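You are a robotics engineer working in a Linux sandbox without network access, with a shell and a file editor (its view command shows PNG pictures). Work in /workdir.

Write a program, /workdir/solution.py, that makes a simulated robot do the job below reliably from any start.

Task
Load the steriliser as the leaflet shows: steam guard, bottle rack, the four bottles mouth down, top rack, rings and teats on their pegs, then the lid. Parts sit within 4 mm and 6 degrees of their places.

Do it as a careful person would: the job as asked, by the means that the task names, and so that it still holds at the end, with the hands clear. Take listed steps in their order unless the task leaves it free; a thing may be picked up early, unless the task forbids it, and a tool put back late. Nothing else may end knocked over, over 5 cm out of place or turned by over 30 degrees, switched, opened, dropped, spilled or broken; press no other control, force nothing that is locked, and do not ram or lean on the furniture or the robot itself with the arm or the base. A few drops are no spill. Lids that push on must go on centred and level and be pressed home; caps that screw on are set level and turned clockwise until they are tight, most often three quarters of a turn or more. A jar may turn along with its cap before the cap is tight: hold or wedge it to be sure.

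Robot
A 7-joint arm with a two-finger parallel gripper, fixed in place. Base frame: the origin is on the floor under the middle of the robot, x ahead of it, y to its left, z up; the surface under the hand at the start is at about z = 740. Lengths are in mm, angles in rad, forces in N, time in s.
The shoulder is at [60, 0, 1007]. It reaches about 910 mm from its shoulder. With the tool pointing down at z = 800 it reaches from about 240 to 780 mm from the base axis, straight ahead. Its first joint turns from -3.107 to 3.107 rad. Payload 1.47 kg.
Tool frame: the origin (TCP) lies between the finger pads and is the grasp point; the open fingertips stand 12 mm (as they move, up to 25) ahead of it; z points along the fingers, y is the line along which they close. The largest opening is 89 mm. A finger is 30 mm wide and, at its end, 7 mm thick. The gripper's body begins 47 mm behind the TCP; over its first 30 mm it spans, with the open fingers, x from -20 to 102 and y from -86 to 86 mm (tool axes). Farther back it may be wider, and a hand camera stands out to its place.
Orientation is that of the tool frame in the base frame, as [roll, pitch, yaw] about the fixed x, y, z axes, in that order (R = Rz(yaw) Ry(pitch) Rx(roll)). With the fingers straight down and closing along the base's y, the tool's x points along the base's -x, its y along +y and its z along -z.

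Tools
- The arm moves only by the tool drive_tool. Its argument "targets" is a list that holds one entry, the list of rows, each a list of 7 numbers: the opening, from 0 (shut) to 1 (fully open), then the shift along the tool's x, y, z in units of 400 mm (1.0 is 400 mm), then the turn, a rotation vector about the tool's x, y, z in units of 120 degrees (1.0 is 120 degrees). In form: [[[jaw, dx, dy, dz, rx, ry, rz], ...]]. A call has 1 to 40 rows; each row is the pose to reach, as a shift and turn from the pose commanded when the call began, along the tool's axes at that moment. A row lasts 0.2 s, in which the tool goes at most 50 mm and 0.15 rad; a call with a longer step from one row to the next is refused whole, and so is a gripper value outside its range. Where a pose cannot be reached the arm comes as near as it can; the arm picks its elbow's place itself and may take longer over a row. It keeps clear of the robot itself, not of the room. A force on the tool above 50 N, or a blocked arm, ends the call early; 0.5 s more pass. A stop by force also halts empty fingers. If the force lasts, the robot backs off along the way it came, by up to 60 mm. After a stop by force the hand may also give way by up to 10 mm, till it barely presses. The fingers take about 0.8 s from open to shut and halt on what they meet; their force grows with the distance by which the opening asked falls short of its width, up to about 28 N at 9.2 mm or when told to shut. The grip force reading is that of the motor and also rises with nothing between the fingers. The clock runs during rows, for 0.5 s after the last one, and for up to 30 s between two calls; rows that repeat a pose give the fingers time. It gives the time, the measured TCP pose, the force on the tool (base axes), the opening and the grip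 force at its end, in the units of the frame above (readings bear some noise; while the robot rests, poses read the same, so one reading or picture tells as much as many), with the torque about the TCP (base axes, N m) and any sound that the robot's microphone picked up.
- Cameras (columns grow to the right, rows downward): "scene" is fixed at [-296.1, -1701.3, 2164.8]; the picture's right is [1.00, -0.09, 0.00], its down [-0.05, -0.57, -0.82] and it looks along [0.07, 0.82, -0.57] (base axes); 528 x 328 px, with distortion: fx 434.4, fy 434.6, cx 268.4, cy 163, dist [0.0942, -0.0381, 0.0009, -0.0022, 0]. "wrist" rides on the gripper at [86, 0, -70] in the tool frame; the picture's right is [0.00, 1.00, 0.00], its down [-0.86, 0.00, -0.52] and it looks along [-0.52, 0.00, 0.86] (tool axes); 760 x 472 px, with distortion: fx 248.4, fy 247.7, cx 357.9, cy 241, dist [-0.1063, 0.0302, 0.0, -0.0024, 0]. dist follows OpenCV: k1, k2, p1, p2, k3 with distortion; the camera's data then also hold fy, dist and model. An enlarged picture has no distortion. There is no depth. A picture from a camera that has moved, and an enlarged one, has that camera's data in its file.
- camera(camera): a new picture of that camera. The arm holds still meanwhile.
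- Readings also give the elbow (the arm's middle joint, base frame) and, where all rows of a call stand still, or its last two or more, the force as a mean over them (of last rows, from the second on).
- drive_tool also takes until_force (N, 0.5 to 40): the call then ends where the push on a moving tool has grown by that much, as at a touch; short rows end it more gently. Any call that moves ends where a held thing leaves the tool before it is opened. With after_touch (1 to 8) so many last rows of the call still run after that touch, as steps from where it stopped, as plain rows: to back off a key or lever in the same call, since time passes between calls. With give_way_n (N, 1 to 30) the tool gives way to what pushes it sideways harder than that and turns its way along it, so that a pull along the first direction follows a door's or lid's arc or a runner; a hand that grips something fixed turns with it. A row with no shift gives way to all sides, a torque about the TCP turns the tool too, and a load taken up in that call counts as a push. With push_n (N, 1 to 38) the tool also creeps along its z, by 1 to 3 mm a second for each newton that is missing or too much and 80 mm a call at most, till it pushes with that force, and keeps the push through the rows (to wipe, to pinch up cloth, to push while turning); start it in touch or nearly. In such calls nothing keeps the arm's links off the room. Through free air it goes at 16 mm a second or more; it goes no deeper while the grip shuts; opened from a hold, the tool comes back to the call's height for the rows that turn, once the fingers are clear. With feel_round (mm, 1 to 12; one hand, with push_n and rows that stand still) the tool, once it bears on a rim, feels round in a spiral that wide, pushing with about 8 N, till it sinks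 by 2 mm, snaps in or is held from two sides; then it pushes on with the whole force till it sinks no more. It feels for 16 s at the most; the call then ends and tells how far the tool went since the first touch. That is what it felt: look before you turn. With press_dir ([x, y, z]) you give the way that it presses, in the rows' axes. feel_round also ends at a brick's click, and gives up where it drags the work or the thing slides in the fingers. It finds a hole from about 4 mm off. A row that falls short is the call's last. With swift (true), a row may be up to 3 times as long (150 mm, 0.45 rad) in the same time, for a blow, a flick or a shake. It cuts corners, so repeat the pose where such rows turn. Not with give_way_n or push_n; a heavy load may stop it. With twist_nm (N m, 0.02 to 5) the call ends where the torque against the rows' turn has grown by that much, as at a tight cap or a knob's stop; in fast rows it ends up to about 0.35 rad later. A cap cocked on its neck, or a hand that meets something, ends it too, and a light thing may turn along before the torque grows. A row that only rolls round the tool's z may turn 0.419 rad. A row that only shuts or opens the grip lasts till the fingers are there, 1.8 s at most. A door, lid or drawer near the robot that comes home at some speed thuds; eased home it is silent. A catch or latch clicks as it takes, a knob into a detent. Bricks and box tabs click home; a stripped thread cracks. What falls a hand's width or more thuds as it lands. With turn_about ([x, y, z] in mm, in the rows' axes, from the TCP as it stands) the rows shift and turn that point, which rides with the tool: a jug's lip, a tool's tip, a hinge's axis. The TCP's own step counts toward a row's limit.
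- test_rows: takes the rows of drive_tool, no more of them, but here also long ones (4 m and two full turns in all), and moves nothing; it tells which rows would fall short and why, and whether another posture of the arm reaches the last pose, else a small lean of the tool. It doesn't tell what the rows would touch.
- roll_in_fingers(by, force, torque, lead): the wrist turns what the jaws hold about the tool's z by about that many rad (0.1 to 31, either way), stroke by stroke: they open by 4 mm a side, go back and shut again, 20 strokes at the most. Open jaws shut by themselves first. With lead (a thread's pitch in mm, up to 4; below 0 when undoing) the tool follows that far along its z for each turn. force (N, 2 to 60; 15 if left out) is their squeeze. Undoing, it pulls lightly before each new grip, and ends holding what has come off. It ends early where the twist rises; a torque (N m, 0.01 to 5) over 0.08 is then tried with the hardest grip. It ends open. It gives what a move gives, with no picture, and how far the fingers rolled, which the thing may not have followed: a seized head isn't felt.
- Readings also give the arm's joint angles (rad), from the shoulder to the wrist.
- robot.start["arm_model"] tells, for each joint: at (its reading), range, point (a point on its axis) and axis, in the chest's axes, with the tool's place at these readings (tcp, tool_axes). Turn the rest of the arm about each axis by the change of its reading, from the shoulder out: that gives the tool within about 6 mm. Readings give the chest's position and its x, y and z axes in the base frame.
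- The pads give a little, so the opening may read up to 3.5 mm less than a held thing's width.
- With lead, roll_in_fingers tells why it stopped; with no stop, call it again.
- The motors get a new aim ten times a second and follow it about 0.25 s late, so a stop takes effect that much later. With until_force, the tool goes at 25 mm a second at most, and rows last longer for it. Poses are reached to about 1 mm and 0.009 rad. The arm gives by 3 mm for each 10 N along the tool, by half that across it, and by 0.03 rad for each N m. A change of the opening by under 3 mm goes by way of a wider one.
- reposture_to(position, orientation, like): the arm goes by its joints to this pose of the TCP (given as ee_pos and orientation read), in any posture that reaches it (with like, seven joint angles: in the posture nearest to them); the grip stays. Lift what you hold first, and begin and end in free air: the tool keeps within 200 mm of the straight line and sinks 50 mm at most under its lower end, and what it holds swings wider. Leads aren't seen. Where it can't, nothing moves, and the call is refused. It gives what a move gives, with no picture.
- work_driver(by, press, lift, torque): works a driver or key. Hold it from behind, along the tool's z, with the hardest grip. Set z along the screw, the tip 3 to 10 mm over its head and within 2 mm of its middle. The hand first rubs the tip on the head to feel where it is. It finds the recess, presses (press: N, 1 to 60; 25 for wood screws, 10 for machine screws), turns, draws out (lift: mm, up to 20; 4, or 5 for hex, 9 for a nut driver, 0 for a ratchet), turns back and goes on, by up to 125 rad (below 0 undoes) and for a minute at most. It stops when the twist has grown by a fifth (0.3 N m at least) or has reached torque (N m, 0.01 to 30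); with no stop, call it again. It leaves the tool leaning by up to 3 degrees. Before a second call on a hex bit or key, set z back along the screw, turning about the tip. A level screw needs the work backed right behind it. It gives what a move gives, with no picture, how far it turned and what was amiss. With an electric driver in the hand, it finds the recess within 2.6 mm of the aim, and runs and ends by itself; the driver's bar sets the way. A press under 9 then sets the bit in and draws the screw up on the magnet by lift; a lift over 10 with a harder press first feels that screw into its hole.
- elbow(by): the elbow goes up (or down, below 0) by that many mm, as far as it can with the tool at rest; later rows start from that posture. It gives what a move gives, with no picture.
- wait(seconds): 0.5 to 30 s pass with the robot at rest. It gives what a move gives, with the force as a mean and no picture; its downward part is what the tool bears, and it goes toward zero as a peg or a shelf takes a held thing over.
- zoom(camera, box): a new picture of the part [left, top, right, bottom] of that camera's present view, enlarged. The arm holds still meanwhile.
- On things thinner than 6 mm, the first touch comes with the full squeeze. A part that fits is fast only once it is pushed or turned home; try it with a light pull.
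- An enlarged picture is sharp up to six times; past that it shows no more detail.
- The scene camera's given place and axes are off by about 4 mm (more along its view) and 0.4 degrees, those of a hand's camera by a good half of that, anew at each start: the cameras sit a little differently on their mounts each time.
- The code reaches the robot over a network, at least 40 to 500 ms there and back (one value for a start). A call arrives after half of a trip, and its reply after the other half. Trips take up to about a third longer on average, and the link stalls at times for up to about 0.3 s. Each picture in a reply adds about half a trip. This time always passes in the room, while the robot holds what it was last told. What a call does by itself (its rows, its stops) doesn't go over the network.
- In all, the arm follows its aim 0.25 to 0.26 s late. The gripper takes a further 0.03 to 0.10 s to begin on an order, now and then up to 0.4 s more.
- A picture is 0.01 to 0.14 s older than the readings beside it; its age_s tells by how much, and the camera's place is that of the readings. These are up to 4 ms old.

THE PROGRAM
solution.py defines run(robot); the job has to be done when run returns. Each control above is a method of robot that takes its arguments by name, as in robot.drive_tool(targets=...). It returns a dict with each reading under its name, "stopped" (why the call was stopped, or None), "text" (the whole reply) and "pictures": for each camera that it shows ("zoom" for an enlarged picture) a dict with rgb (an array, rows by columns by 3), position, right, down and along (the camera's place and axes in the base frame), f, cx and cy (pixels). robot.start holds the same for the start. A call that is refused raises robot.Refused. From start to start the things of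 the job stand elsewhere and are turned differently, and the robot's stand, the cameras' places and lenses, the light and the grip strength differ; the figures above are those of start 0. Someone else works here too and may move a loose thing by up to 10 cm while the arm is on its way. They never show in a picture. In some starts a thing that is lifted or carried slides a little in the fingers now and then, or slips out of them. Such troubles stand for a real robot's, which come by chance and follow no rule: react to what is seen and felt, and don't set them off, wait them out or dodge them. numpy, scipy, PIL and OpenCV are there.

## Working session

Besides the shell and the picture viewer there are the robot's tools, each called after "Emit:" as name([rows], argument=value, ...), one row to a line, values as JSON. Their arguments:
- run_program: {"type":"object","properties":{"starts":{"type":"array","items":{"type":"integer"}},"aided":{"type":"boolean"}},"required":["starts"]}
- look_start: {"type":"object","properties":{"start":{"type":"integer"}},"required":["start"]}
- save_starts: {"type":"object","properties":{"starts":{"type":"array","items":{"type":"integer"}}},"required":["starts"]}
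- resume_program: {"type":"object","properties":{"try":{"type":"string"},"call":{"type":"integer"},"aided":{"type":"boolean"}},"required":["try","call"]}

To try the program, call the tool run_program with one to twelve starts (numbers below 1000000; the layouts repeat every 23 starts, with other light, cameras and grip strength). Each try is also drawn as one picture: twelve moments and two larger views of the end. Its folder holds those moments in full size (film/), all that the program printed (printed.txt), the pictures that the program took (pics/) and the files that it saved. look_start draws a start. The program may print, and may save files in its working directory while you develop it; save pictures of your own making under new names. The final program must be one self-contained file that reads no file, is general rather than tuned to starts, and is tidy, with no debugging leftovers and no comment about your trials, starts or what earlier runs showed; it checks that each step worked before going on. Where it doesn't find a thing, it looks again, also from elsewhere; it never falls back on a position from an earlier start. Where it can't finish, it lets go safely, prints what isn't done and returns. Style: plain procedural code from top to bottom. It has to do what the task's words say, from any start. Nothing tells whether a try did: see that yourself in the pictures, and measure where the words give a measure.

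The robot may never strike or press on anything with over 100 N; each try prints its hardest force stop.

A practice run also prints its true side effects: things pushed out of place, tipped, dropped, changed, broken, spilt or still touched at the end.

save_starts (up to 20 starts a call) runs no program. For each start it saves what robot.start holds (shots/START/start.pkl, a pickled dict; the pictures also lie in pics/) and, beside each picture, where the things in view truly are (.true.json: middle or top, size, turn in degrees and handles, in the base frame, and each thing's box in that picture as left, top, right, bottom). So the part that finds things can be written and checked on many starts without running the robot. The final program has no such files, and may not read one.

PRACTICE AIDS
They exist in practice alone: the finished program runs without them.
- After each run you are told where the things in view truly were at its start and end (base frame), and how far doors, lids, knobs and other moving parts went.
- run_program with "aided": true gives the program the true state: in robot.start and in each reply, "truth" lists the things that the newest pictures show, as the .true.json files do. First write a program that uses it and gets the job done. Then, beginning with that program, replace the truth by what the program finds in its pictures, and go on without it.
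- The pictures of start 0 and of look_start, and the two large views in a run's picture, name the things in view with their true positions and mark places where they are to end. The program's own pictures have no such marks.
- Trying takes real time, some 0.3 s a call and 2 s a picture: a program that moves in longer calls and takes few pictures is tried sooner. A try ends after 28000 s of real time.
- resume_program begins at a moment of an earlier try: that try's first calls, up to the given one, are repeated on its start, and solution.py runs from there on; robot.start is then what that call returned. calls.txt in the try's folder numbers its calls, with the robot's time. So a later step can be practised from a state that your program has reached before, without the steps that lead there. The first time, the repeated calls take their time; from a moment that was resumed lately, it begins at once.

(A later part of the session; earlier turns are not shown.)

```bash
cd /workdir && sed -n 1,520p solution.py
```

```text
"""Load the bottle steriliser: guard, bottle rack, bottles, top rack, rings, teats, lid.

The hand camera surveys the counter and is calibrated on the steriliser's base. Each part is then
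gripped, measured in the fingers, lowered onto its seat by feel and checked in a picture. Where a
step fails, the counter is surveyed again, and a part that has tipped over is stood up.

Lengths are in mm and angles in degrees. A pose is a 4 x 4 matrix in the base frame. The frame
of a part lies in the middle of its foot, with z up as the part is loaded. `job` is the dict that
holds the robot, its last reading, the camera's calibration and what is known of each thing.
"""
import cv2
import numpy as np
from numpy.linalg import inv, norm
from scipy.spatial.transform import Rotation

# ---------------------------------------------------------------- poses and shapes


def shift(x=0.0, y=0.0, z=0.0):
    pose = np.eye(4)
    pose[:3, 3] = x, y, z
    return pose


def turn(x=0.0, y=0.0, z=0.0):
    """The pose that turns by a rotation vector."""
    pose = np.eye(4)
    pose[:3, :3] = cv2.Rodrigues(np.radians([x, y, z]))[0]
    return pose


def turn_of(pose):
    return Rotation.from_matrix(pose[:3, :3]).as_rotvec(degrees=True)


def carry(pose, points):
    return np.asarray(points) @ pose[:3, :3].T + pose[:3, 3]


def yaw_of(pose):
    return np.degrees(np.arctan2(pose[1, 0], pose[0, 0]))


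def tilt_of(pose):
    return np.degrees(np.arccos(np.clip(pose[2, 2], -1, 1)))


def wrap(angle, period=360.0):
    return (angle + period / 2) % period - period / 2


def distance(a, b):
    return norm(a[:3, 3] - b[:3, 3])


def gap(a, b):
    """The level distance between two poses."""
    return norm(a[:2, 3] - b[:2, 3])


def circle(radius, z, x=0.0, y=0.0):
    angles = np.linspace(0, 2 * np.pi, 48, endpoint=False)
    return np.c_[x + radius * np.cos(angles), y + radius * np.sin(angles), np.full(48, z)]


def oblong(half_x, half_y, corner, z):
    arc = circle(corner, z, half_x - corner, half_y - corner)[:13:2]
    return np.vstack([arc, arc[::-1] * [-1, 1, 1], arc * [-1, -1, 1], arc[::-1] * [1, -1, 1]])


def lathe(*profile, x=0.0, y=0.0):
    """A round body, given as pairs of radius and height."""
    return np.vstack([circle(radius, z, x, y) for radius, z in profile])


def block(half, corner, *heights):
    """A square with rounded corners, at each of these heights."""
    return np.vstack([oblong(half, half, corner, z) for z in heights])


def fourfold(piece):
    return [carry(turn(z=angle), piece) for angle in (0, 90, 180, 270)]


def corners(low, high):
    return np.stack(np.meshgrid(*zip(low, high)), -1).reshape(-1, 3).astype(float)


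def top_of(pieces):
    return np.vstack(pieces)[:, 2].max()


def resting(pose, pieces):
    """The pose, raised until these pieces just rest on the level of its origin."""
    return shift(z=-carry(pose, np.vstack(pieces))[:, 2].min()) @ pose


def tray(half_x, half_y):
    floor = corners((-half_x, -half_y, 0), (half_x, half_y, 4))
    rims = [corners((half_x - 5, -half_y, 0), (half_x, half_y, 12)),
            corners((-half_x, half_y - 5, 0), (half_x, half_y, 12))]
    return [floor, *rims, *(rim * [-1, -1, 1] for rim in rims)]


WELL = circle(31.45, 50.5)
DRAINING_PEGS = (-118.5, -39.5, 39.5, 118.5)

# Each kind of thing as a list of convex pieces.
SHAPE = {
    'base': [block(90, 18, 0, 50.5)],
    'guard': [lathe((29.9, 0.9), (30.3, 4.3)), lathe((7, 4.3), (7, 19))],
    'rack': [block(74.9, 16, 0, 4.4), lathe((10.4, 5), (10.4, 122)), block(6, 0.1, 122, 143.5),
             *fourfold(lathe((13.5, 5), (4.6, 64), x=42, y=42))],
    'bottle': [lathe((17.5, 0), (19, 5), (19, 12), (17.5, 17)),
               lathe((17.5, 17), (25.5, 34), (24, 65)),
               lathe((24, 65), (25.3, 100), (24.7, 109.5), (23, 112))],
    'top rack': [block(74.9, 16, 0, 3.8), block(11, 0.1, 4, 34),
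                 *fourfold(lathe((11.5, 4), (11.5, 23), (6, 31), x=47, y=47)),
                 *fourfold(lathe((8, 4), (8, 7.5), (5, 11), x=55))],
    'ring': [lathe((24.3, 0.4), (24, 12.6)), lathe((20.8, 12.6), (20.8, 18.7), (18.6, 21))],
    'teat': [lathe((14.9, 0), (14.5, 7), (12.4, 12), (5.7, 18.5)),
             lathe((5, 18.5), (6.3, 30.4), (4.4, 34.7), (2, 36))],
    'lid': [np.vstack([block(86.3, 15, 0, 171), block(84, 15, 177)]),
            lathe((20, 177), (20, 180), (13, 200)), lathe((15.9, 204.7), (14, 208.5))],
    'rack tray': [np.vstack([oblong(174.6, 184.6, 13, z) for z in (0, 10)])],
    'draining tray': [np.vstack([oblong(160, 130, 14, z) for z in (0, 10)]),
                      *(lathe((14, 4), (3.5, 64), x=x, y=80) for x in DRAINING_PEGS)],
    'leaflet': [np.array([[x, y, z] for x in (-211, 211) for y, z in ((0, 0), (146, 265))])],
}

# Parts that may end on their side if they fall, and their tilt as they lie there. LYING gives the
# part's frame in that of the lying part, which has z up and x toward the part's top.
TIPPED = {'bottle': 90, 'ring': 90, 'teat': 110}
LYING = {'lying ' + kind: resting(turn(y=tilt) @ shift(z=-top_of(SHAPE[kind]) / 2), SHAPE[kind])
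         for kind, tilt in TIPPED.items()}
SHAPE.update({'lying ' + kind: [carry(LYING['lying ' + kind], piece) for piece in SHAPE[kind]]
              for kind in TIPPED})

HEIGHT = {kind: top_of(pieces) for kind, pieces in SHAPE.items()}
TRAYS = ('rack tray', 'draining tray')
SQUARE = ('base', 'rack', 'top rack', 'lid')

# The same for keeping clear of things: with the base's ribs, hollow trays and the leaflet's prop.
BULK = {
    **SHAPE,
    'base': [*SHAPE['base'], *fourfold(corners((76, -55, 50), (82, 55, 59)))],
    'rack tray': tray(174.6, 184.6),
    'draining tray': tray(160, 130) + [circle(radius, z, x, 80) for x in DRAINING_PEGS
                                       for radius, z in ((14, 20), (11, 35), (8.5, 50), (6, 64))],
    'leaflet': [corners((-211, 0.55 * z - 12, 0), (211, 230, z)) for z in range(20, 290, 20)],
}

# Where each kind goes: the thing that bears it, its seats in that thing's frame, and how far
# above its seat it first meets something.
SEATS = {
    'guard': ('base', [shift(z=28)], 22),
    'rack': ('base', [shift(z=50)], 9),
    'bottle': ('rack', [turn(z=a) @ shift(42, 42, 5) for a in (0, 90, 180, 270)], 60),
    'top rack': ('rack', [shift(z=122)], 24),
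    'ring': ('top rack', [turn(z=a) @ shift(47, 47, 4) for a in (0, 180, 90, 270)], 27),
    'teat': ('top rack', [turn(z=a) @ shift(55, 0, 4) for a in (0, 180, 90, 270)], 7),
    'lid': ('base', [shift(z=50)], 162),
}

# The ways to grip each kind, the surest first: its width there, the lowest height of the pads,
# the opening with which the fingers come, how far the hand may lean, and what the grip costs.
# A grip that costs LAST_RESORT is too shallow for more than lifting a part out of a tight spot.
LAST_RESORT = 100
GRIPS = {
    'guard': [(14, 6.5, 26, 20, 0)],
    'rack': [(12, 123.5, 44, 40, 0)],
    'bottle': [(50, 86, 80, 40, 0), (50, 86, 63, 40, 4)],
    'top rack': [(22, 9, 52, 40, 0)],
    'ring': [(48.4, 1.5, 72, 40, 0), (48.4, 1.5, 60, 40, 4), (41.8, 14, 60, 10, LAST_RESORT)],
    'teat': [(12.4, 19, 44, 40, 0), (12.4, 19, 26, 40, 4)],
    'lid': [(32, 187, 66, 40, 0)],
}

# The grips on a lying part: their places along its axis, its width there, how far the pads reach
# past the axis, and the turn after which the part comes to stand when it is let go.
RIGHTING = {
    'bottle': ((86, 72, 100, 58), 50, 15, 90),
    'ring': ((6.5,), 48.4, 8, 65),
    'teat': ((3.5,), 29.6, 4, 85),
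}

TABLE = 740.0
TRAY_FLOOR = TABLE + 4
WIDEST = 88.8
FINGERS_DOWN = turn(x=180)
CAMERA = np.array([[0, -0.856, -0.517, 86], [1, 0, 0, 0], [0, -0.517, 0.856, -70.5], [0, 0, 0, 1]])
SIGHT_LINE = np.linspace(CAMERA[:3, 3], (0, 0, 22), 13)[:9]


def postures(kind):
    return (kind, 'lying ' + kind) if kind in TIPPED else (kind,)


def lead(opening):
    """How far the fingertips stand ahead of the TCP."""
    return np.sqrt(55 ** 2 - (opening / 2 - 9) ** 2) - 30


def attitude(heading, lean):
    """The hand with its camera toward `heading` and its fingers leaning that way from plumb."""
    return turn(z=heading) @ turn(y=-lean) @ FINGERS_DOWN


def aimed(point, heading, lean, back):
    """The pose of the hand from which its camera looks straight at a point from `back` away."""
    return shift(*point) @ attitude(heading, lean) @ shift(*-CAMERA[:3, 3] - back * CAMERA[:3, 2])


def box_points(low, high, spacing):
    """Points on the faces of a box."""
    axes = [np.linspace(a, b, int(abs(b - a) / spacing) + 2) for a, b in zip(low, high)]
    grid = np.stack(np.meshgrid(*axes), -1).reshape(-1, 3)
    return grid[((grid == low) | (grid == high)).any(1)]


def hand_points(opening):
    """Points on the skin of the fingers and, with some room to spare, of the gripper's body."""
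    inner, tip = opening / 2, lead(opening)
    finger = np.vstack([box_points((-14.5, inner, tip - 10), (14.5, inner + 7, tip), 5),
                        box_points((-14.5, inner, tip - 34), (14.5, inner + 12, tip - 10), 6),
                        box_points((-17, inner, -47), (17, inner + 34, tip - 34), 8)])
    return np.vstack([finger, finger * [1, -1, 1],
                      box_points((-24, -inner - 44, -77), (24, inner + 44, -43), 9),
                      box_points((24, -55, -110), (106, 55, -41), 9),
                      box_points((-42, -70, -190), (42, 70, -74), 12)])


# ---------------------------------------------------------------- the arm

FELL_SHORT = 'fell short'


def arm_chain(job, angles):
    """The tool's pose, and a point on each joint's axis with that axis, at these joint angles."""
    model, pose, points, axes = job['arm'], job['chest'], [], []
    for point, axis, change in zip(model['point'], model['axis'], angles - np.array(model['at'])):
        points.append(carry(pose, point))
        axes.append(pose[:3, :3] @ axis)
        step = turn(*np.degrees(change) * np.array(axis))
        step[:3, 3] = point - step[:3, :3] @ point
        pose = pose @ step
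    tool = shift(*model['tcp'])
    tool[:3, :3] = np.array(model['tool_axes']).T
    return pose @ tool, np.array(points), np.array(axes)


def bearing(job, pose):
    """The direction in which a pose lies from the shoulder, and how far out."""
    x, y = pose[:2, 3] - job['shoulder'][:2]
    return np.degrees(np.arctan2(y, x)), np.hypot(x, y)


def leverage(tool, points, axes):
    """How each joint shifts and turns the tool, with a turn counted on a lever of 300 mm."""
    return np.vstack([np.cross(axes, tool[:3, 3] - points).T, 300 * axes.T])


def solve_arm(job, pose):
    """Joint angles for a pose, with the elbow up and not stretched; None where there are none."""
    direction = bearing(job, pose)[0]
    angles = np.radians([direction, 23, 0, 80, 0, 70, wrap(direction - yaw_of(pose))])
    low, high = np.array(job['arm']['range']).T + [[0.1], [-0.1]]
    low[3], free = 0.72, [0, 1, 3, 4, 5, 6]
    for _ in range(25):
        tool, points, axes = arm_chain(job, angles)
        miss = np.r_[pose[:3, 3] - tool[:3, 3], 300 * np.radians(turn_of(pose @ inv(tool)))]
        if np.abs(miss).max() < 1:
            return angles
        slope = leverage(tool, points, axes)[:, free]
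        step = np.linalg.solve(slope.T @ slope + 100 * np.eye(6), slope.T @ miss)
        angles[free] += step * min(1, 0.4 / np.abs(step).max())
        angles = np.clip(angles, low, high)
    return None


def in_reach(job, pose):
    return solve_arm(job, pose) is not None


def steady(job, pose):
    """Whether a pose is in reach and far from the singular postures where a loaded arm shakes."""
    angles = solve_arm(job, pose)
    return angles is not None and norm(leverage(*arm_chain(job, angles)), -2) > 35


def tool_pose(job):
    pose = shift(*job['reading']['ee_pos'])
    pose[:3, :3] = Rotation.from_euler('xyz', job['reading']['orientation']).as_matrix()
    return pose


def blend(a, b, share):
    pose = a @ turn(*share * turn_of(inv(a) @ b))
    pose[:3, 3] = a[:3, 3] + share * (b[:3, 3] - a[:3, 3])
    return pose


def follow(job, poses, step=40.0, **options):
    """Drive through the poses by `step` mm a row; gives why it stopped early, or None."""
    poses = [tool_pose(job), *poses]
    lengths = [max(distance(a, b) / step, norm(turn_of(inv(a) @ b)) / 7, 1e-6)
               for a, b in zip(poses, poses[1:])]
    marks = np.r_[0, np.cumsum(lengths)]
    shares = np.interp(np.linspace(0, marks[-1], int(marks[-1]) + 2)[1:], marks, range(len(poses)))
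    stops = []
    for share in shares:
        index = min(int(share), len(poses) - 2)
        stops.append(blend(poses[index], poses[index + 1], share - index))
    for first in range(0, len(stops), 40):
        back, leg = inv(tool_pose(job)), stops[first:first + 40]
        rows = [[job['jaw'] / WIDEST, *(back @ stop)[:3, 3] / 400, *turn_of(back @ stop) / 120]
                for stop in leg]
        job['reading'] = job['robot'].drive_tool(targets=[np.array(rows).tolist()], **options)
        if job['reading']['stopped']:
            return job['reading']['stopped']
        if distance(tool_pose(job), leg[-1]) > 3:
            rest(job)
        if distance(tool_pose(job), leg[-1]) > 8:
            return FELL_SHORT
    return None


def set_jaw(job, opening):
    job['jaw'] = float(np.clip(opening, 0, WIDEST))
    job['reading'] = job['robot'].drive_tool(targets=[[[job['jaw'] / WIDEST] + [0.0] * 6]])


def rest(job):
    job['reading'] = job['robot'].wait(seconds=0.5)


def settle(job, goal, point=(0, 0, 0), within=0.5):
    """Work the joints' play out until this point of the tool is over its place at `goal`."""
    for _ in range(5):
        miss = carry(goal, point) - carry(tool_pose(job), point)
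        if norm(miss * [1, 1, 0.5]) < within:
            return
        if follow(job, [shift(*miss) @ tool_pose(job)]):
            return


# ---------------------------------------------------------------- room to move

CELL = 2.0
CORNER = np.array([-200.0, -800.0])
CELLS = (900, 650)


def one(job, kind):
    """The first known thing of a kind, or None."""
    return next((thing for thing in job['things'] if thing['kind'] == kind), None)


def cells_of(points):
    """The map's column and row under each point."""
    cells = np.round((np.asarray(points)[..., :2] - CORNER) / CELL).astype(np.int32)
    return np.clip(cells, 0, [CELLS[1] - 1, CELLS[0] - 1])


def disc(radius):
    span = np.arange(-int(radius / CELL), int(radius / CELL) + 1) * CELL
    return (np.hypot(span, span[:, None]) <= radius).astype(np.uint8)


def relief(job, leave_out=()):
    """The height of the counter and of all that stands on it, as a map."""
    heights = np.full(CELLS, TABLE, np.float32)
    standing = [thing for thing in job['things']
                if not any(thing is other for other in (job['held'], *leave_out))]
    pieces = [carry(thing['pose'], piece) for thing in standing for piece in BULK[thing['kind']]]
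    for piece in sorted(pieces, key=lambda piece: piece[:, 2].max()):
        cv2.fillConvexPoly(heights, cv2.convexHull(cells_of(piece)), piece[:, 2].max())
    return heights


def sunk(heights, points):
    """How deep the deepest point lies under the map; below zero where all are above it."""
    cells = cells_of(points)
    return (heights[cells[:, 1], cells[:, 0]] - points[:, 2]).max()


def arm_is_free(job, heights, pose):
    """Whether the pose is in reach with the forearm and wrist well above the map."""
    angles = solve_arm(job, pose)
    if angles is None:
        return False
    joints = arm_chain(job, angles)[1]
    spine = np.vstack([np.linspace(joints[3], joints[5], 14),
                       np.linspace(joints[5], carry(pose, (0, 0, -260)), 4),
                       np.linspace(carry(pose, (0, 0, -260)), carry(pose, (0, 0, -180)), 4)])
    skin = np.vstack([circle(60, -25)[::4], circle(35, -60)[::6], [[0, 0, -65]]])
    return sunk(heights, (spine[:, None] + skin).reshape(-1, 3)) < 0


def load_points(kind):
    """Points on a part that stand for it while it is carried."""
    points = np.vstack(SHAPE[kind])
    foot = box_points(points.min(0), points.max(0) * [1, 1, 0], 12)
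    if kind not in SQUARE:
        foot = foot[np.hypot(foot[:, 0], foot[:, 1]) < points[:, 0].max()]
    return np.vstack([points[::2], foot])


def arch(job, heights, points, start, goal, inward):
    """Poses that take these points of the tool up, round the shoulder over the map, and down."""
    ends = []
    for pose in (start, goal):
        direction, out = bearing(job, pose)
        angles = Rotation.from_matrix((turn(z=-direction) @ pose @ FINGERS_DOWN)[:3, :3])
        ends.append([direction, out, pose[2, 3], *angles.as_euler('ZYX', degrees=True)])
    count = int(max((gap(start, goal) + 2 * inward) / 15, abs(ends[1][3] - ends[0][3]) / 6)) + 2
    poses = []
    for index, (direction, out, z, *angles) in enumerate(np.linspace(*ends, count)):
        pose = shift(out - inward * np.sin(np.pi * index / (count - 1)), 0, z)
        pose[:3, :3] = Rotation.from_euler('ZYX', angles, degrees=True).as_matrix()
        poses.append(shift(*job['shoulder'][:2]) @ turn(z=direction) @ pose @ FINGERS_DOWN)
    needed = [pose[2, 3] + max(0, sunk(heights, carry(pose, points)) + 22) for pose in poses]
    levels = np.minimum(np.maximum.accumulate(needed), np.maximum.accumulate(needed[::-1])[::-1])
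    levels = np.max([levels, np.r_[levels[1:], 0], np.r_[0, levels[:-1]]], axis=0)
    return [shift(z=z - pose[2, 3]) @ pose for z, pose in zip(levels, poses)] + [goal]


def route(job, heights, points, start, goal):
    """The plainest arch that the arm can follow, and the number of its poses out of reach."""
    best, fewest = None, np.inf
    for inward in (0, 70, 140):
        poses = arch(job, heights, points, start, goal, inward)
        too_far = sum(not in_reach(job, pose) for pose in poses[::2])
        if too_far < fewest:
            best, fewest = poses, too_far
        if fewest == 0:
            break
    return best, fewest


def moving_points(job):
    """Points on the hand and on what it holds."""
    if not job['held']:
        return hand_points(job['jaw'])
    load = carry(job['grip'], load_points(job['held']['kind']))
    return np.vstack([hand_points(job['way']['width']), load])


def station(job, direction, out, z, lean):
    """The pose of the hand this far out from the shoulder, with its camera outward."""
    return shift(*job['shoulder'][:2]) @ turn(z=direction) @ shift(out, 0, z) @ attitude(0, lean)


def straighten_arm(job):
    """High over the counter, go back to the posture that `solve_arm` reckons with."""
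    pose = tool_pose(job)
    follow(job, [shift(z=max(0, 1130 - pose[2, 3])) @ pose])
    pose = station(job, bearing(job, pose)[0], 400, 1150, 25)
    for _ in range(2):
        try:
            job['reading'] = job['robot'].reposture_to(
                position=pose[:3, 3].tolist(), like=solve_arm(job, pose).tolist(),
                orientation=Rotation.from_matrix(pose[:3, :3]).as_euler('xyz').tolist())
            return
        except job['robot'].Refused:
            travel(job, pose)


def keep_posture(job):
    if abs(job['reading']['joint angles'][2]) > 0.5:
        straighten_arm(job)


def raised(job, pose):
    """A pose, lifted as far as the hand and its load need to stay clear of everything."""
    depth = sunk(cv2.dilate(relief(job), disc(20)), carry(pose, moving_points(job)))
    return shift(z=max(0, depth + 22)) @ pose


def rise_to_open(job, pose):
    """How far the hand has to rise from a pose until its fingers have room to open fully."""
    return max(0, sunk(cv2.dilate(relief(job), disc(10)), carry(pose, hand_points(WIDEST))))


def withdraw(job, height=0.0):
    """Lift the empty hand by at least this height, to where it can open in its next move."""
    height = max(height, rise_to_open(job, tool_pose(job)))
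    if height > 0:
        follow(job, [shift(z=height) @ tool_pose(job)], 10)
    job['jaw'] = WIDEST


def free_places(job, thing, near):
    """Open places for a part on the trays, by their distance from a pose."""
    floor = (abs(relief(job, [thing]) - TRAY_FLOOR) < 1).astype(np.uint8)
    room = CELL * cv2.distanceTransform(floor, cv2.DIST_L2, 5)[::10, ::10]
    wanted = max(55, np.ptp(np.vstack(SHAPE[thing['kind']])[:, 1]) * 0.75)
    spots = np.argwhere(room >= min(wanted, room.max()))[:, ::-1] * 10 * CELL + CORNER
    places = [shift(*spot, TRAY_FLOOR) @ turn(z=yaw_of(near)) for spot in spots]
    return sorted(places, key=lambda place: gap(place, near))


def travel(job, goal):
    """Go to a pose over whatever is in the way; gives why it stopped early, or None."""
    heights = cv2.dilate(relief(job), disc(20))
    poses = route(job, heights, moving_points(job), tool_pose(job), goal)[0]
    stopped = follow(job, poses, 30.0 if job['held'] else 45.0)
    if stopped == FELL_SHORT and distance(tool_pose(job), goal) < 20:
        return follow(job, [goal], 10)
    return stopped


# ---------------------------------------------------------------- choosing a grip

MARGINS = (20, 13, 9, 6, 4, 2)


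def ways_to_hold(kind):
    """The grips on an upright part, cheapest first; `hold` is the tool's pose in its frame."""
    ways = []
```

```bash
cd /workdir && sed -n 520,1020p solution.py
```

```text
    ways = []
    for width, lowest, opening, steepest, price in GRIPS[kind]:
        for lean in (lean for lean in (0, 10, -10, 20, -17, 30, 40) if abs(lean) <= steepest):
            back = np.clip(lean / 3, -8, 8)
            height = lowest + (14.5 - abs(back)) * abs(np.sin(np.radians(lean)))
            for aside in (0, 6, -6) if lean == 0 and kind in ('bottle', 'ring', 'teat') else (0,):
                hold = shift(z=height) @ attitude(0, lean) @ shift(back + aside, 0, -lead(width))
                cost = price + (lean / (22 if lean > 0 else 10)) ** 2 + abs(aside) / 2
                ways += [{'cost': cost + (heading > 0), 'hold': turn(z=heading) @ hold,
                          'width': width, 'lowest': lowest, 'opening': opening}
                         for heading in ((0, 30, 60) if kind == 'lid' else (0,))]
    return sorted(ways, key=lambda way: way['cost'])


def failures_at(job, pose):
    """How often the hand has come for a part in much this pose and had to go back without it."""
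    return sum(distance(pose, failed) < 15 and norm(turn_of(inv(failed) @ pose)) < 25
               for failed in job['failed'])


def best_stance(job, maps, kind, place, hold, openings, rise):
    """The cheapest tool pose that holds a part at `place`, turned in any way that looks the same.

    The hand needs room there at these openings, and the arm has to reach `rise` higher. A hand
    that leans far out should come from the side, or the wrist would have to flip over, and
    nothing should stand between the camera and the fingertips.
    """
    points, choices = np.vstack([hand_points(opening) for opening in openings]), []
    easiest, scope = (65, 25) if (place @ hold)[2, 0] > 0.7 else (0, 70)
    for angle in range(0, 360, 360 if kind in LYING else 90 if kind in SQUARE else 6):
        pose = place @ turn(z=angle) @ hold
        twist, skin = abs(wrap(yaw_of(pose) - bearing(job, pose)[0])), carry(pose, points)
        room = next((margin for margin in MARGINS if sunk(maps[margin], skin) < 0), 0)
        if room and twist < 150:
            blind = sunk(maps[MARGINS[3]], carry(pose, SIGHT_LINE)) > 0
            cost = ((twist - easiest) / scope) ** 2 + 30 / room
            choices.append((cost + 3 * blind + 4 * failures_at(job, pose), pose))
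    for cost, pose in sorted(choices, key=lambda choice: choice[0])[:25]:
        stages = (shift(z=z) @ pose for z in (0, rise / 2, rise))
        if arm_is_free(job, maps[MARGINS[1]], pose) and all(steady(job, stage) for stage in stages):
            return cost, pose
    return np.inf, None


def in_well(job, thing, place):
    return thing['kind'] == 'guard' and gap(place, one(job, 'base')['pose']) < 15


def maps_round(job, thing, place):
    """The maps for holding a part at a place; the fingers follow the guard into the base's well."""
    heights = relief(job, [thing, one(job, 'base')] if in_well(job, thing, place) else [thing])
    return {margin: cv2.dilate(heights, disc(margin)) for margin in MARGINS}


def seat_stance(job, maps, kind, seat, hold, width):
    """The best stance at a seat, with room to let go and to come over what stands next to it."""
    entry = SEATS[kind][2] if kind in SEATS else 0
    rise = max(entry, sunk(maps[MARGINS[0]], carry(seat, circle(55, 0)))) + 30
    return best_stance(job, maps, kind, seat, hold, (width, width + 10), rise)


def plan_pick(job, thing, seat):
    """A grip, with the tool's `pose`, from which the part can be carried to its seat, or None."""
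    kind, best, least = thing['kind'], None, np.inf
    here, there = maps_round(job, thing, thing['pose']), maps_round(job, thing, seat)
    for way in ways_to_hold(kind):
        if way['cost'] + 60 / MARGINS[0] > least:
            break
        hold, width = way['hold'], way['width']
        openings = width, way['opening']
        taking, start = best_stance(job, here, kind, thing['pose'], hold, openings, 80)
        if start is None:
            continue
        setting, goal = seat_stance(job, there, kind, seat, hold, width)
        cost = way['cost'] + taking + setting
        if cost < least:
            points = np.vstack([hand_points(width), carry(inv(hold), load_points(kind))])
            cost += 20 * (route(job, here[MARGINS[0]], points, start, goal)[1] > 0)
        if cost < least:
            best, least = dict(way, pose=start), cost
    return best


def ways_to_right(kind):
    """The grips on a lying part; `upright` is its pose over the place where it is let go."""
    (heights, width, depth, angle), lying = RIGHTING[kind], 'lying ' + kind
    ways = []
    for heading, lean in ((0, -20), (0, -30), (180, 50), (180, 40), (180, 60), (0, -10)):
        for height in heights:
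            axis = shift(*carry(LYING[lying], (0, 0, height)))
            hold = axis @ attitude(heading, lean) @ shift(7, 0, depth - lead(width))
            tips = carry(hold, [(x, 0, lead(width) + 1) for x in (-15.5, 15.5)])
            upright = resting(turn(y=-angle) @ inv(axis), [*SHAPE[lying], tips])
            ways.append({'hold': hold, 'upright': upright, 'width': width, 'lowest': 0})
    return [dict(way, opening=width + spare) for spare in (26, 11) for way in ways]


def plan_righting(job, thing, kind):
    """A grip on a lying part, with the tool's `pose` there and its `goal` over a free place."""
    maps, places = maps_round(job, thing, thing['pose']), free_places(job, thing, thing['pose'])
    for way in ways_to_right(kind):
        hold, openings = way['hold'], (way['width'], way['opening'])
        start = best_stance(job, maps, thing['kind'], thing['pose'], hold, openings, 80)[1]
        if start is None:
            continue
        stances = [best_stance(job, maps, kind, place, way['upright'] @ hold, openings, 180)
                   for place in places[::len(places) // 30 + 1]]
        goal = min(stances, key=lambda stance: stance[0])[1]
        if goal is not None:
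            return dict(way, pose=start, goal=goal)
    return None


# ---------------------------------------------------------------- pictures

# Rims inside a thing's outline: +1 where the inside looks more like the thing, -1 where less,
# 0 where it may be either.
RIMS = {
    'base': [(WELL, 0)],
    'bottle': [(circle(23.8, 111), 1), (circle(17.8, 5), -1)],
    'ring': [(circle(12.8, 21), 0)],
    'top rack': [(block(6.55, 0.1, 34.2), 0)],
    'lid': [(block(83.1, 12.5, 0), -1), (SHAPE['lid'][2], 0)],
    'draining tray': [(peg, 0) for peg in SHAPE['draining tray'][1:]],
}


def view_of(shot):
    """The pose of the camera that took a shot."""
    view = shift(*shot['position'])
    axes = np.column_stack([shot['right'], shot['down'], shot['along']])
    view[:3, :3] = Rotation.from_matrix(axes).as_matrix()
    return view


def zoom_box(job, points):
    """The part of the hand camera's plain picture that holds these points."""
    lens = job['robot'].start['pictures']['wrist']
    size = np.array(lens['rgb'].shape[1::-1], float)
    if points is None:
        return [0, 0, int(size[0]), int(size[1])]
    local = carry(inv(tool_pose(job) @ job['mount']), points)
    rays = np.clip(local[:, :2] / np.maximum(local[:, 2:], 20), -1.6, 1.6)
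    spread = (rays ** 2).sum(1, keepdims=True)
    bend = 1 + lens['dist'][0] * spread + lens['dist'][1] * spread ** 2
    pixels = np.clip(rays * bend * lens['f'] + [lens['cx'], lens['cy']], 0, size)
    half = size / 2 * np.clip(((np.ptp(pixels, axis=0) * 1.15 + 40) / size).max(), 1 / 6, 1)
    middle = np.clip((pixels.min(0) + pixels.max(0)) / 2, half, size - half)
    return [int(edge) for edge in np.r_[middle - half, middle + half]]


def make_picture(job, shot, tool, opening):
    """A shot with its place and a mask of what the hand leaves clear."""
    job['mounts'].append(inv(tool) @ view_of(shot))
    job['mount'] = np.mean(job['mounts'], axis=0)
    picture = {'rgb': cv2.GaussianBlur(shot['rgb'].astype(np.float32), (0, 0), 0.7),
               'view': blend(view_of(shot), tool @ job['mount'], 0.5),
               'f': shot['f'], 'centre': (shot['cx'], shot['cy'])}
    picture['tool'] = picture['view'] @ inv(job['mount'])
    picture['clear'] = np.zeros(shot['rgb'].shape[:2], np.uint8)
    picture['clear'][3:-3, 3:-3] = 1
    for piece in hand_pieces(opening):
        cover(job, picture, picture['clear'], carry(picture['tool'], piece))
    return picture


def take_picture(job, points=None):
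    """An undistorted picture from the hand at rest, enlarged round these points."""
    rest(job)
    shot = job['robot'].zoom(camera='wrist', box=zoom_box(job, points))['pictures']['zoom']
    return make_picture(job, shot, tool_pose(job), job['reading']['opening'])


def project(job, picture, points, skew=None):
    """The pixels of points; `skew` is how the camera truly sits against its given place."""
    view = picture['view'] @ (job['skew'] if skew is None else skew)
    local = (np.asarray(points) - view[:3, 3]) @ view[:3, :3]
    return local[..., :2] / np.maximum(local[..., 2:], 5) * picture['f'] + picture['centre']


def cover(job, picture, mask, points):
    """Clear the part of a mask that a convex piece covers, as far as it is ahead of the camera."""
    ahead = points[carry(inv(picture['view']), points)[:, 2] > 5]
    if len(ahead):
        pixels = np.clip(project(job, picture, ahead), -20000, 20000).astype(np.int32)
        cv2.fillConvexPoly(mask, cv2.convexHull(pixels), 0)


def read(image, pixels):
    pixels = np.clip(pixels, -9, 30000).astype(np.float32)
    return cv2.remap(image, pixels[..., 0], pixels[..., 1], cv2.INTER_LINEAR)


def hand_pieces(opening):
    """Convex pieces that hold all of the hand that its camera sees."""
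    inner, tip, pieces = opening / 2, lead(opening), []
    for low, high in (((-16, inner - 1, tip - 40), (16, inner + 8.5, tip + 1.5)),
                      ((-16, inner, tip - 50), (16, inner + 15, tip - 9)),
                      ((-19, inner - 2, -60), (19, inner + 24, tip - 32)),
                      ((-19, 8, -75), (19, inner + 45, tip - 52))):
        pieces += [corners(low, high), corners(low, high) * [1, -1, 1]]
    return pieces + [corners((-38, -70, -75), (38, 70, -50))]


def likeness(kind, rgb):
    """How much each colour is like that of this kind; pale things go by their darkest channel."""
    kind, logs = kind.split()[-1], 100 * np.log(np.maximum(rgb, 0) + 2)
    red, blue = logs[..., 0] - logs[..., 1], logs[..., 2] - logs[..., 1]
    teal = np.interp(-red, (0, 25, 65), (0, 0.2, 1))
    if kind == 'rack':
        return teal
    if kind == 'guard':
        return np.interp(red - np.maximum(blue, -1.4 * red) / 2, (0, 40, 100), (0, 0.35, 1))
    if kind == 'ring':
        return np.interp(blue + 1.3 * red, (10, 70), (0, 1))
    if kind == 'teat':
        amber = np.exp(-((red - 5) / 12) ** 2 - (np.maximum(abs(blue + 24) - 4, 0) / 10) ** 2)
        return amber - teal / 2
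    if kind == 'tray':
        return np.clip((blue - red + 20) / 30, 0, 1)
    return logs.min(-1) / (60 if kind in ('base', 'leaflet') else 25)


# ---------------------------------------------------------------- measuring by edges


def outline(job, picture, kind, pose):
    """Points of a thing that lie on its edges in this picture, with outward normals and signs."""
    pieces, clear = [(piece, 1) for piece in SHAPE[kind]], picture['clear']
    hulls, found = [], []
    for piece, sign in pieces + RIMS.get(kind, []):
        pixels = project(job, picture, carry(pose, piece)).astype(np.float32)
        order = cv2.convexHull(pixels, returnPoints=False).ravel()
        order = np.r_[order, order[0]]
        hulls.append(pixels[order])
        marks = np.r_[0, np.cumsum(norm(np.diff(pixels[order], axis=0), axis=1) + 1e-6)]
        along = np.arange(0.5, marks[-1], max(3.0, marks[-1] / 240))
        side = np.searchsorted(marks, along) - 1
        share = ((along - marks[side]) / np.diff(marks)[side])[:, None]
        first, second = order[side], order[side + 1]
        normals = (pixels[second] - pixels[first])[:, ::-1] * [1, -1] / np.diff(marks)[side, None]
        found.append(np.c_[piece[first] * (1 - share) + piece[second] * share, normals,
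                           np.full(len(side), sign), np.full(len(side), len(found) < len(pieces))])
    found = np.vstack(found)
    if len(found) == 0:
        return found[:, :3], found[:, 3:5], found[:, 5]
    pixels, bare = project(job, picture, carry(pose, found[:, :3])), np.ones_like(clear)
    for hull in hulls[:len(pieces)]:
        cv2.fillConvexPoly(bare, np.clip(hull * 8, -1e6, 1e6).astype(np.int32), 0, shift=3)
    keep = (read(bare, (pixels + 2 * found[:, 3:5])[None])[0] > 0) | (found[:, 6] == 0)
    keep &= read(clear, pixels[None] + np.array([-3, 0, 3])[:, None, None] * found[:, 3:5]).all(0)
    return found[keep, :3], found[keep, 3:5], found[keep, 5]


def find_edges(job, picture, kind, pose, reach):
    """For each visible point of the outline, the best edge within `reach` pixels across it."""
    points, normals, signs = outline(job, picture, kind, pose)
    if len(points) == 0:
        return points, normals, normals, np.zeros(0, bool)
    pixels = project(job, picture, carry(pose, points))
    steps = np.arange(-2 * int(reach + 4), 2 * int(reach + 4) + 1) / 2
    lines = pixels[:, None] + steps[:, None] * normals[:, None]
    beside = (normals[:, ::-1] * [1, -1])[:, None]
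    colours = np.mean([read(picture['rgb'], lines + step * beside) for step in (-1.5, 0, 1.5)], 0)
    like = likeness(kind, colours / job['cast'])
    brightness = colours.mean((1, 2))[:, None] + 20
    jump = norm(colours[:, 8:-4] - colours[:, 4:-8], axis=2) / brightness
    before, at, after = jump[:, :-2], jump[:, 1:-1], jump[:, 2:]
    fall = (like[:, 1:-13] - like[:, 13:-1]) * signs[:, None]
    fall[signs == 0] = 1
    steps, clear = steps[7:-7], read(picture['clear'], lines)[:, 7:-7]
    score = np.sqrt(at) * np.clip(fall, 0, 0.6) * (1 - 0.4 * (steps / (reach + 2)) ** 2)
    score *= clear * (at >= before) * (at > after) * (at > 0.035) * (fall > 0.12)
    best = np.arange(len(points)), score.argmax(1)
    between = (after - before)[best] / (4 * (2 * at - before - after)[best] + 1e-9)
    offset = steps[best[1]] + np.clip(between, -0.25, 0.25)
    return points, normals, pixels + offset[:, None] * normals, score.max(1) > 0


def nudge(values):
    return shift(*values[:3]) @ turn(*values[3:])


def nudged(job, pose, pivot, values):
    """A thing's pose and the camera's skew, each changed by six of the values."""
    moved = pose @ shift(z=pivot) @ nudge(values[:6]) @ shift(z=-pivot)
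    return moved, job['skew'] @ nudge(values[6:])


def misses(job, pictures, edges, pose, skew):
    """How many pixels each point of the outline lies off the edge that was found for it."""
    return np.concatenate([
        ((project(job, picture, carry(pose, points), skew) - seen) * normals).sum(1)
        for picture, (points, normals, seen, _) in zip(pictures, edges)])


def fit(job, pictures, kind, pose, spread, reach, pivot=0.0, skew_spread=(0,) * 6):
    """Move a thing's pose, and with `skew_spread` the camera's, until its edges lie on those seen.

    `spread` tells how far each may go along and about its own axes, turning at height `pivot`;
    `reach` is how far off the edges may be at first. Gives the pose, the share of the visible
    outline that agrees with it, and the camera's skew.
    """
    spread = np.r_[spread, skew_spread].astype(float)
    free, values = np.flatnonzero(spread), np.zeros(12)
    middle = carry(pose, (0, 0, HEIGHT[kind] / 2))
    scales = np.array([shot['f'] / norm(shot['view'][:3, 3] - middle) for shot in pictures])
    for stage in reach * np.array([1, 0.6, 0.35, 0.2, 0.1, 0, 0]):
        moved, skew = nudged(job, pose, pivot, values)
        reaches = np.clip(stage * scales, 2.5, 60)
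        edges = [find_edges(dict(job, skew=skew), picture, kind, moved, pixels)
                 for picture, pixels in zip(pictures, reaches)]
        good, counts = np.concatenate([edge[3] for edge in edges]), [len(edge[3]) for edge in edges]
        if good.sum() < 12:
            return pose, 0.0, job['skew']
        widths = np.repeat(reaches, counts)
        for narrowing in (1.5, 3, 4):
            miss, *beside = (misses(job, pictures, edges, *nudged(job, pose, pivot, values + step))
                             for step in (0, *0.01 * np.eye(12)[free]))
            slope = (beside - miss) / 0.01
            weighted = slope * good / (1 + (miss * narrowing / widths) ** 2) ** 2 / widths ** 2
            values[free] -= np.linalg.solve(weighted @ slope.T + np.diag(spread[free] ** -2.0),
                                            weighted @ miss + values[free] / spread[free] ** 2)
    moved, skew = nudged(job, pose, pivot, values)
    near = np.repeat(np.maximum(1.5, 0.7 * scales), counts)
    return moved, np.mean(good & (abs(misses(job, pictures, edges, moved, skew)) < near)), skew


# ---------------------------------------------------------------- finding things


def shadow(kind):
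    """The outline of a kind as seen from straight above, at half its height."""
    hull = cv2.convexHull(np.vstack(SHAPE[kind])[:, :2].astype(np.float32))[:, 0]
    return np.c_[hull, np.full(len(hull), HEIGHT[kind] / 2)]


# The plainest level outline of each kind, how far to either side of it the colours are compared,
# and the turn after which it looks the same.
CONTOURS = {
    'leaflet': (np.array([[-218, 20, 6], [-210, 0, 6], [210, 0, 6], [218, 20, 6]]), 10, 360),
    'rack tray': (oblong(175, 185, 13, 6), 10, 180),
    'draining tray': (oblong(160, 130, 14, 6), 10, 180),
    'base': (block(90, 18, 50), 6, 90),
    'lid': (block(85.8, 15, 173), 7, 90),
    'rack': (block(75, 16, 6), 6, 90),
    'top rack': (block(75, 16, 6), 6, 90),
    'bottle': (circle(24.5, 112), 5, 0),
    'guard': (circle(30, 6), 6, 0),
    'ring': (circle(23, 14), 6, 0),
    'teat': (circle(13, 10), 6, 0),
    **{kind: (shadow(kind), 6, 360) for kind in LYING},
}


def steepness(picture, points):
    """How steeply a picture looks down on points: 1 from straight above."""
    rays = picture['view'][:3, 3] - points
    return rays[..., 2] / norm(rays, axis=-1)


def likeness_map(job, pictures, kind, plane):
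    """How much each point of a level grid looks like this kind; NaN where no picture shows it."""
    total, views = 0.0, 0.0
    for picture in pictures:
        pixels = project(job, picture, plane)
        weight = read(picture['clear'], pixels) * steepness(picture, plane) ** 6
        total = total + weight * likeness(kind, read(picture['rgb'], pixels) / job['cast'])
        views = views + weight
    return np.where(views > 0, total / (views + 1e-9), np.nan).astype(np.float32)


def probes(kind):
    """Level points just inside a kind's contour, and their partners just outside it."""
    contour, band, _ = CONTOURS[kind]
    loop = contour[:, :2] if kind == 'leaflet' else np.vstack([contour, contour[:1]])[:, :2]
    marks = np.r_[0, np.cumsum(norm(np.diff(loop, axis=0), axis=1))]
    along = np.linspace(0.015, 0.985, 24) * marks[-1]
    points, ahead = (np.column_stack([np.interp(along + step, marks, loop[:, k]) for k in (0, 1)])
                     for step in (0, 1))
    normals = (ahead - points)[:, ::-1] * [1, -1]
    return np.array([points - band * normals, points + band * normals])


def sweep(job, pictures, kind, middle, half, count):
    """The `count` upright poses within `half` of `middle` at which a kind's contour shows best."""
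    contour, band, period = CONTOURS[kind]
    cell = band / 2
    rim = int((np.hypot(contour[:, 0], contour[:, 1]).max() + band) / cell) + 1
    span = cell * np.arange(-int(half / cell) - rim, int(half / cell) + rim + 1)
    plane = np.dstack([*np.meshgrid(middle[0] + span, middle[1] + span),
                       np.full((len(span),) * 2, middle[2] + contour[0, 2])])
    like, pairs = likeness_map(job, pictures, kind, plane), probes(kind)
    size, yaws, scores = len(span) - 2 * rim, np.arange(0, period + 1e-3, 4.5), []
    for yaw in yaws:
        sides = rim + np.round(pairs @ turn(z=yaw)[:2, :2].T / cell).astype(int)
        inner, outer = (np.array([like[j:j + size, i:i + size] for i, j in side]) for side in sides)
        falls = np.clip(inner - outer, -0.3, 0.6)
        falls[np.isnan(falls)] = 0
        scores.append(falls.mean(0) - 0.4 * falls.std(0))
    best = cv2.GaussianBlur(np.max(scores, 0), (0, 0), 0.7)
    rows, columns = np.nonzero((best == cv2.dilate(best, np.ones((13, 13)))) & (best > 0.02))
    return [(best[j, i], shift(*plane[j + rim, i + rim, :2], middle[2])
             @ turn(z=yaws[np.argmax([score[j, i] for score in scores])]))
            for _, j, i in sorted(zip(-best[rows, columns], rows, columns))[:count]]


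# ---------------------------------------------------------------- taking stock

FURNITURE = ('rack tray', 'draining tray', 'base', 'leaflet')
LOOSE = ('lid', 'rack', 'top rack', 'bottle', 'guard', 'ring', 'teat')
TRAY_TINT = (0.913, 1.0, 1.138)


def skin(thing):
    return carry(thing['pose'], np.vstack(SHAPE[thing['kind']]))


def in_front(picture, points, pose, foot):
    """Whether these points of something at `pose` may hide what stands at `foot`."""
    way = (points.mean(0) - foot)[:2]
    if points[:, 2].max() <= foot[2] + 3:
        return False
    return way @ (picture['view'][:2, 3] - foot[:2]) > 0 if norm(way) > 15 else pose[2, 3] > foot[2]


def screened(job, picture, thing):
    """The picture with whatever stands in front of a thing masked out."""
    clear = picture['clear'].copy()
    for other in job['things']:
        held = other is job['held']
        if other is thing or other['kind'] == 'leaflet' or held and other['kind'] == 'lid':
            continue
        pose = picture['tool'] @ job['grip'] if held else other['pose']
        for piece in SHAPE[other['kind']][other['kind'] in TRAYS:]:
            if held or in_front(picture, carry(pose, piece), pose, thing['pose'][:3, 3]):
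                cover(job, picture, clear, carry(pose, piece))
    if in_well(job, thing, thing['pose']):
        wall = np.ones_like(clear)
        cover(job, picture, wall, carry(one(job, 'base')['pose'], WELL))
        clear[wall > 0] = 0
    return dict(picture, clear=clear)


def picture_of(job, thing):
    """A new picture, enlarged round a thing, with whatever hides it masked out."""
    return screened(job, take_picture(job, skin(thing)), thing)


def in_sight(job, picture, thing):
    """The share of a thing that the picture shows."""
    return read(picture['clear'], project(job, picture, skin(thing))[None]).mean()


def best_views(job, pictures, thing):
    """The three pictures that show a thing best: whole and from above."""
    middle = carry(thing['pose'], (0, 0, HEIGHT[thing['kind']] / 2))
    worth = [(in_sight(job, picture, thing) * steepness(picture, middle)) ** 2
             for picture in pictures]
    return [screened(job, pictures[k], thing) for k in np.argsort(worth, kind='stable')[-3:]]


def floor_under(job, pose):
    """The height of the counter or tray under a pose."""
    for thing in job['things']:
        if thing['kind'] in TRAYS:
            if all(abs((inv(thing['pose']) @ pose)[:2, 3]) < SHAPE[thing['kind']][0].max(0)[:2]):
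                return TRAY_FLOOR
    return TABLE


def standing_low(pose):
    """Whether a pose is on the counter or a tray, and not up on the steriliser."""
    return pose[2, 3] < TABLE + 15


def measure_standing(job, pictures, thing, reach):
    """The pose of a thing that stands on the counter or a tray, and how well it shows there."""
    kind, pose = thing['kind'], thing['pose'].copy()
    if standing_low(pose):
        pose[2, 3] = TABLE if kind in FURNITURE else floor_under(job, pose)
    spin = 3 * reach if kind in LYING else reach / 2 if CONTOURS[kind][2] else 0
    views = best_views(job, pictures, thing)
    return fit(job, views, kind, pose, (reach, reach, 0, 0, 0, spin), reach)[:2]


def post_shows(job, pictures, pose):
    """How plainly the tall post that tells the bottle rack from the top rack stands at a pose."""
    points = carry(pose, [(0, 0, z) for z in range(90, 140, 5)])
    pixels = [project(job, picture, points)[None] for picture in pictures]
    colours = np.vstack([read(picture['rgb'], spots)[read(picture['clear'], spots) > 0]
                         for picture, spots in zip(pictures, pixels)])
    return likeness('rack', colours / job['cast']).sum() / max(len(colours), 1)


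def sightings(job, pictures, kind, count):
    """Things of a kind that the pictures may show on the counter, each with how sure that is."""
    found, furniture = [], loose(job, *FURNITURE[:3])
    for score, pose in sweep(job, pictures, kind, (400, 130, TABLE + 2), 680, count):
        facing = abs(wrap(yaw_of(pose) + 90 - bearing(job, pose)[0])) < 90
        if kind == 'leaflet' and not facing:
```

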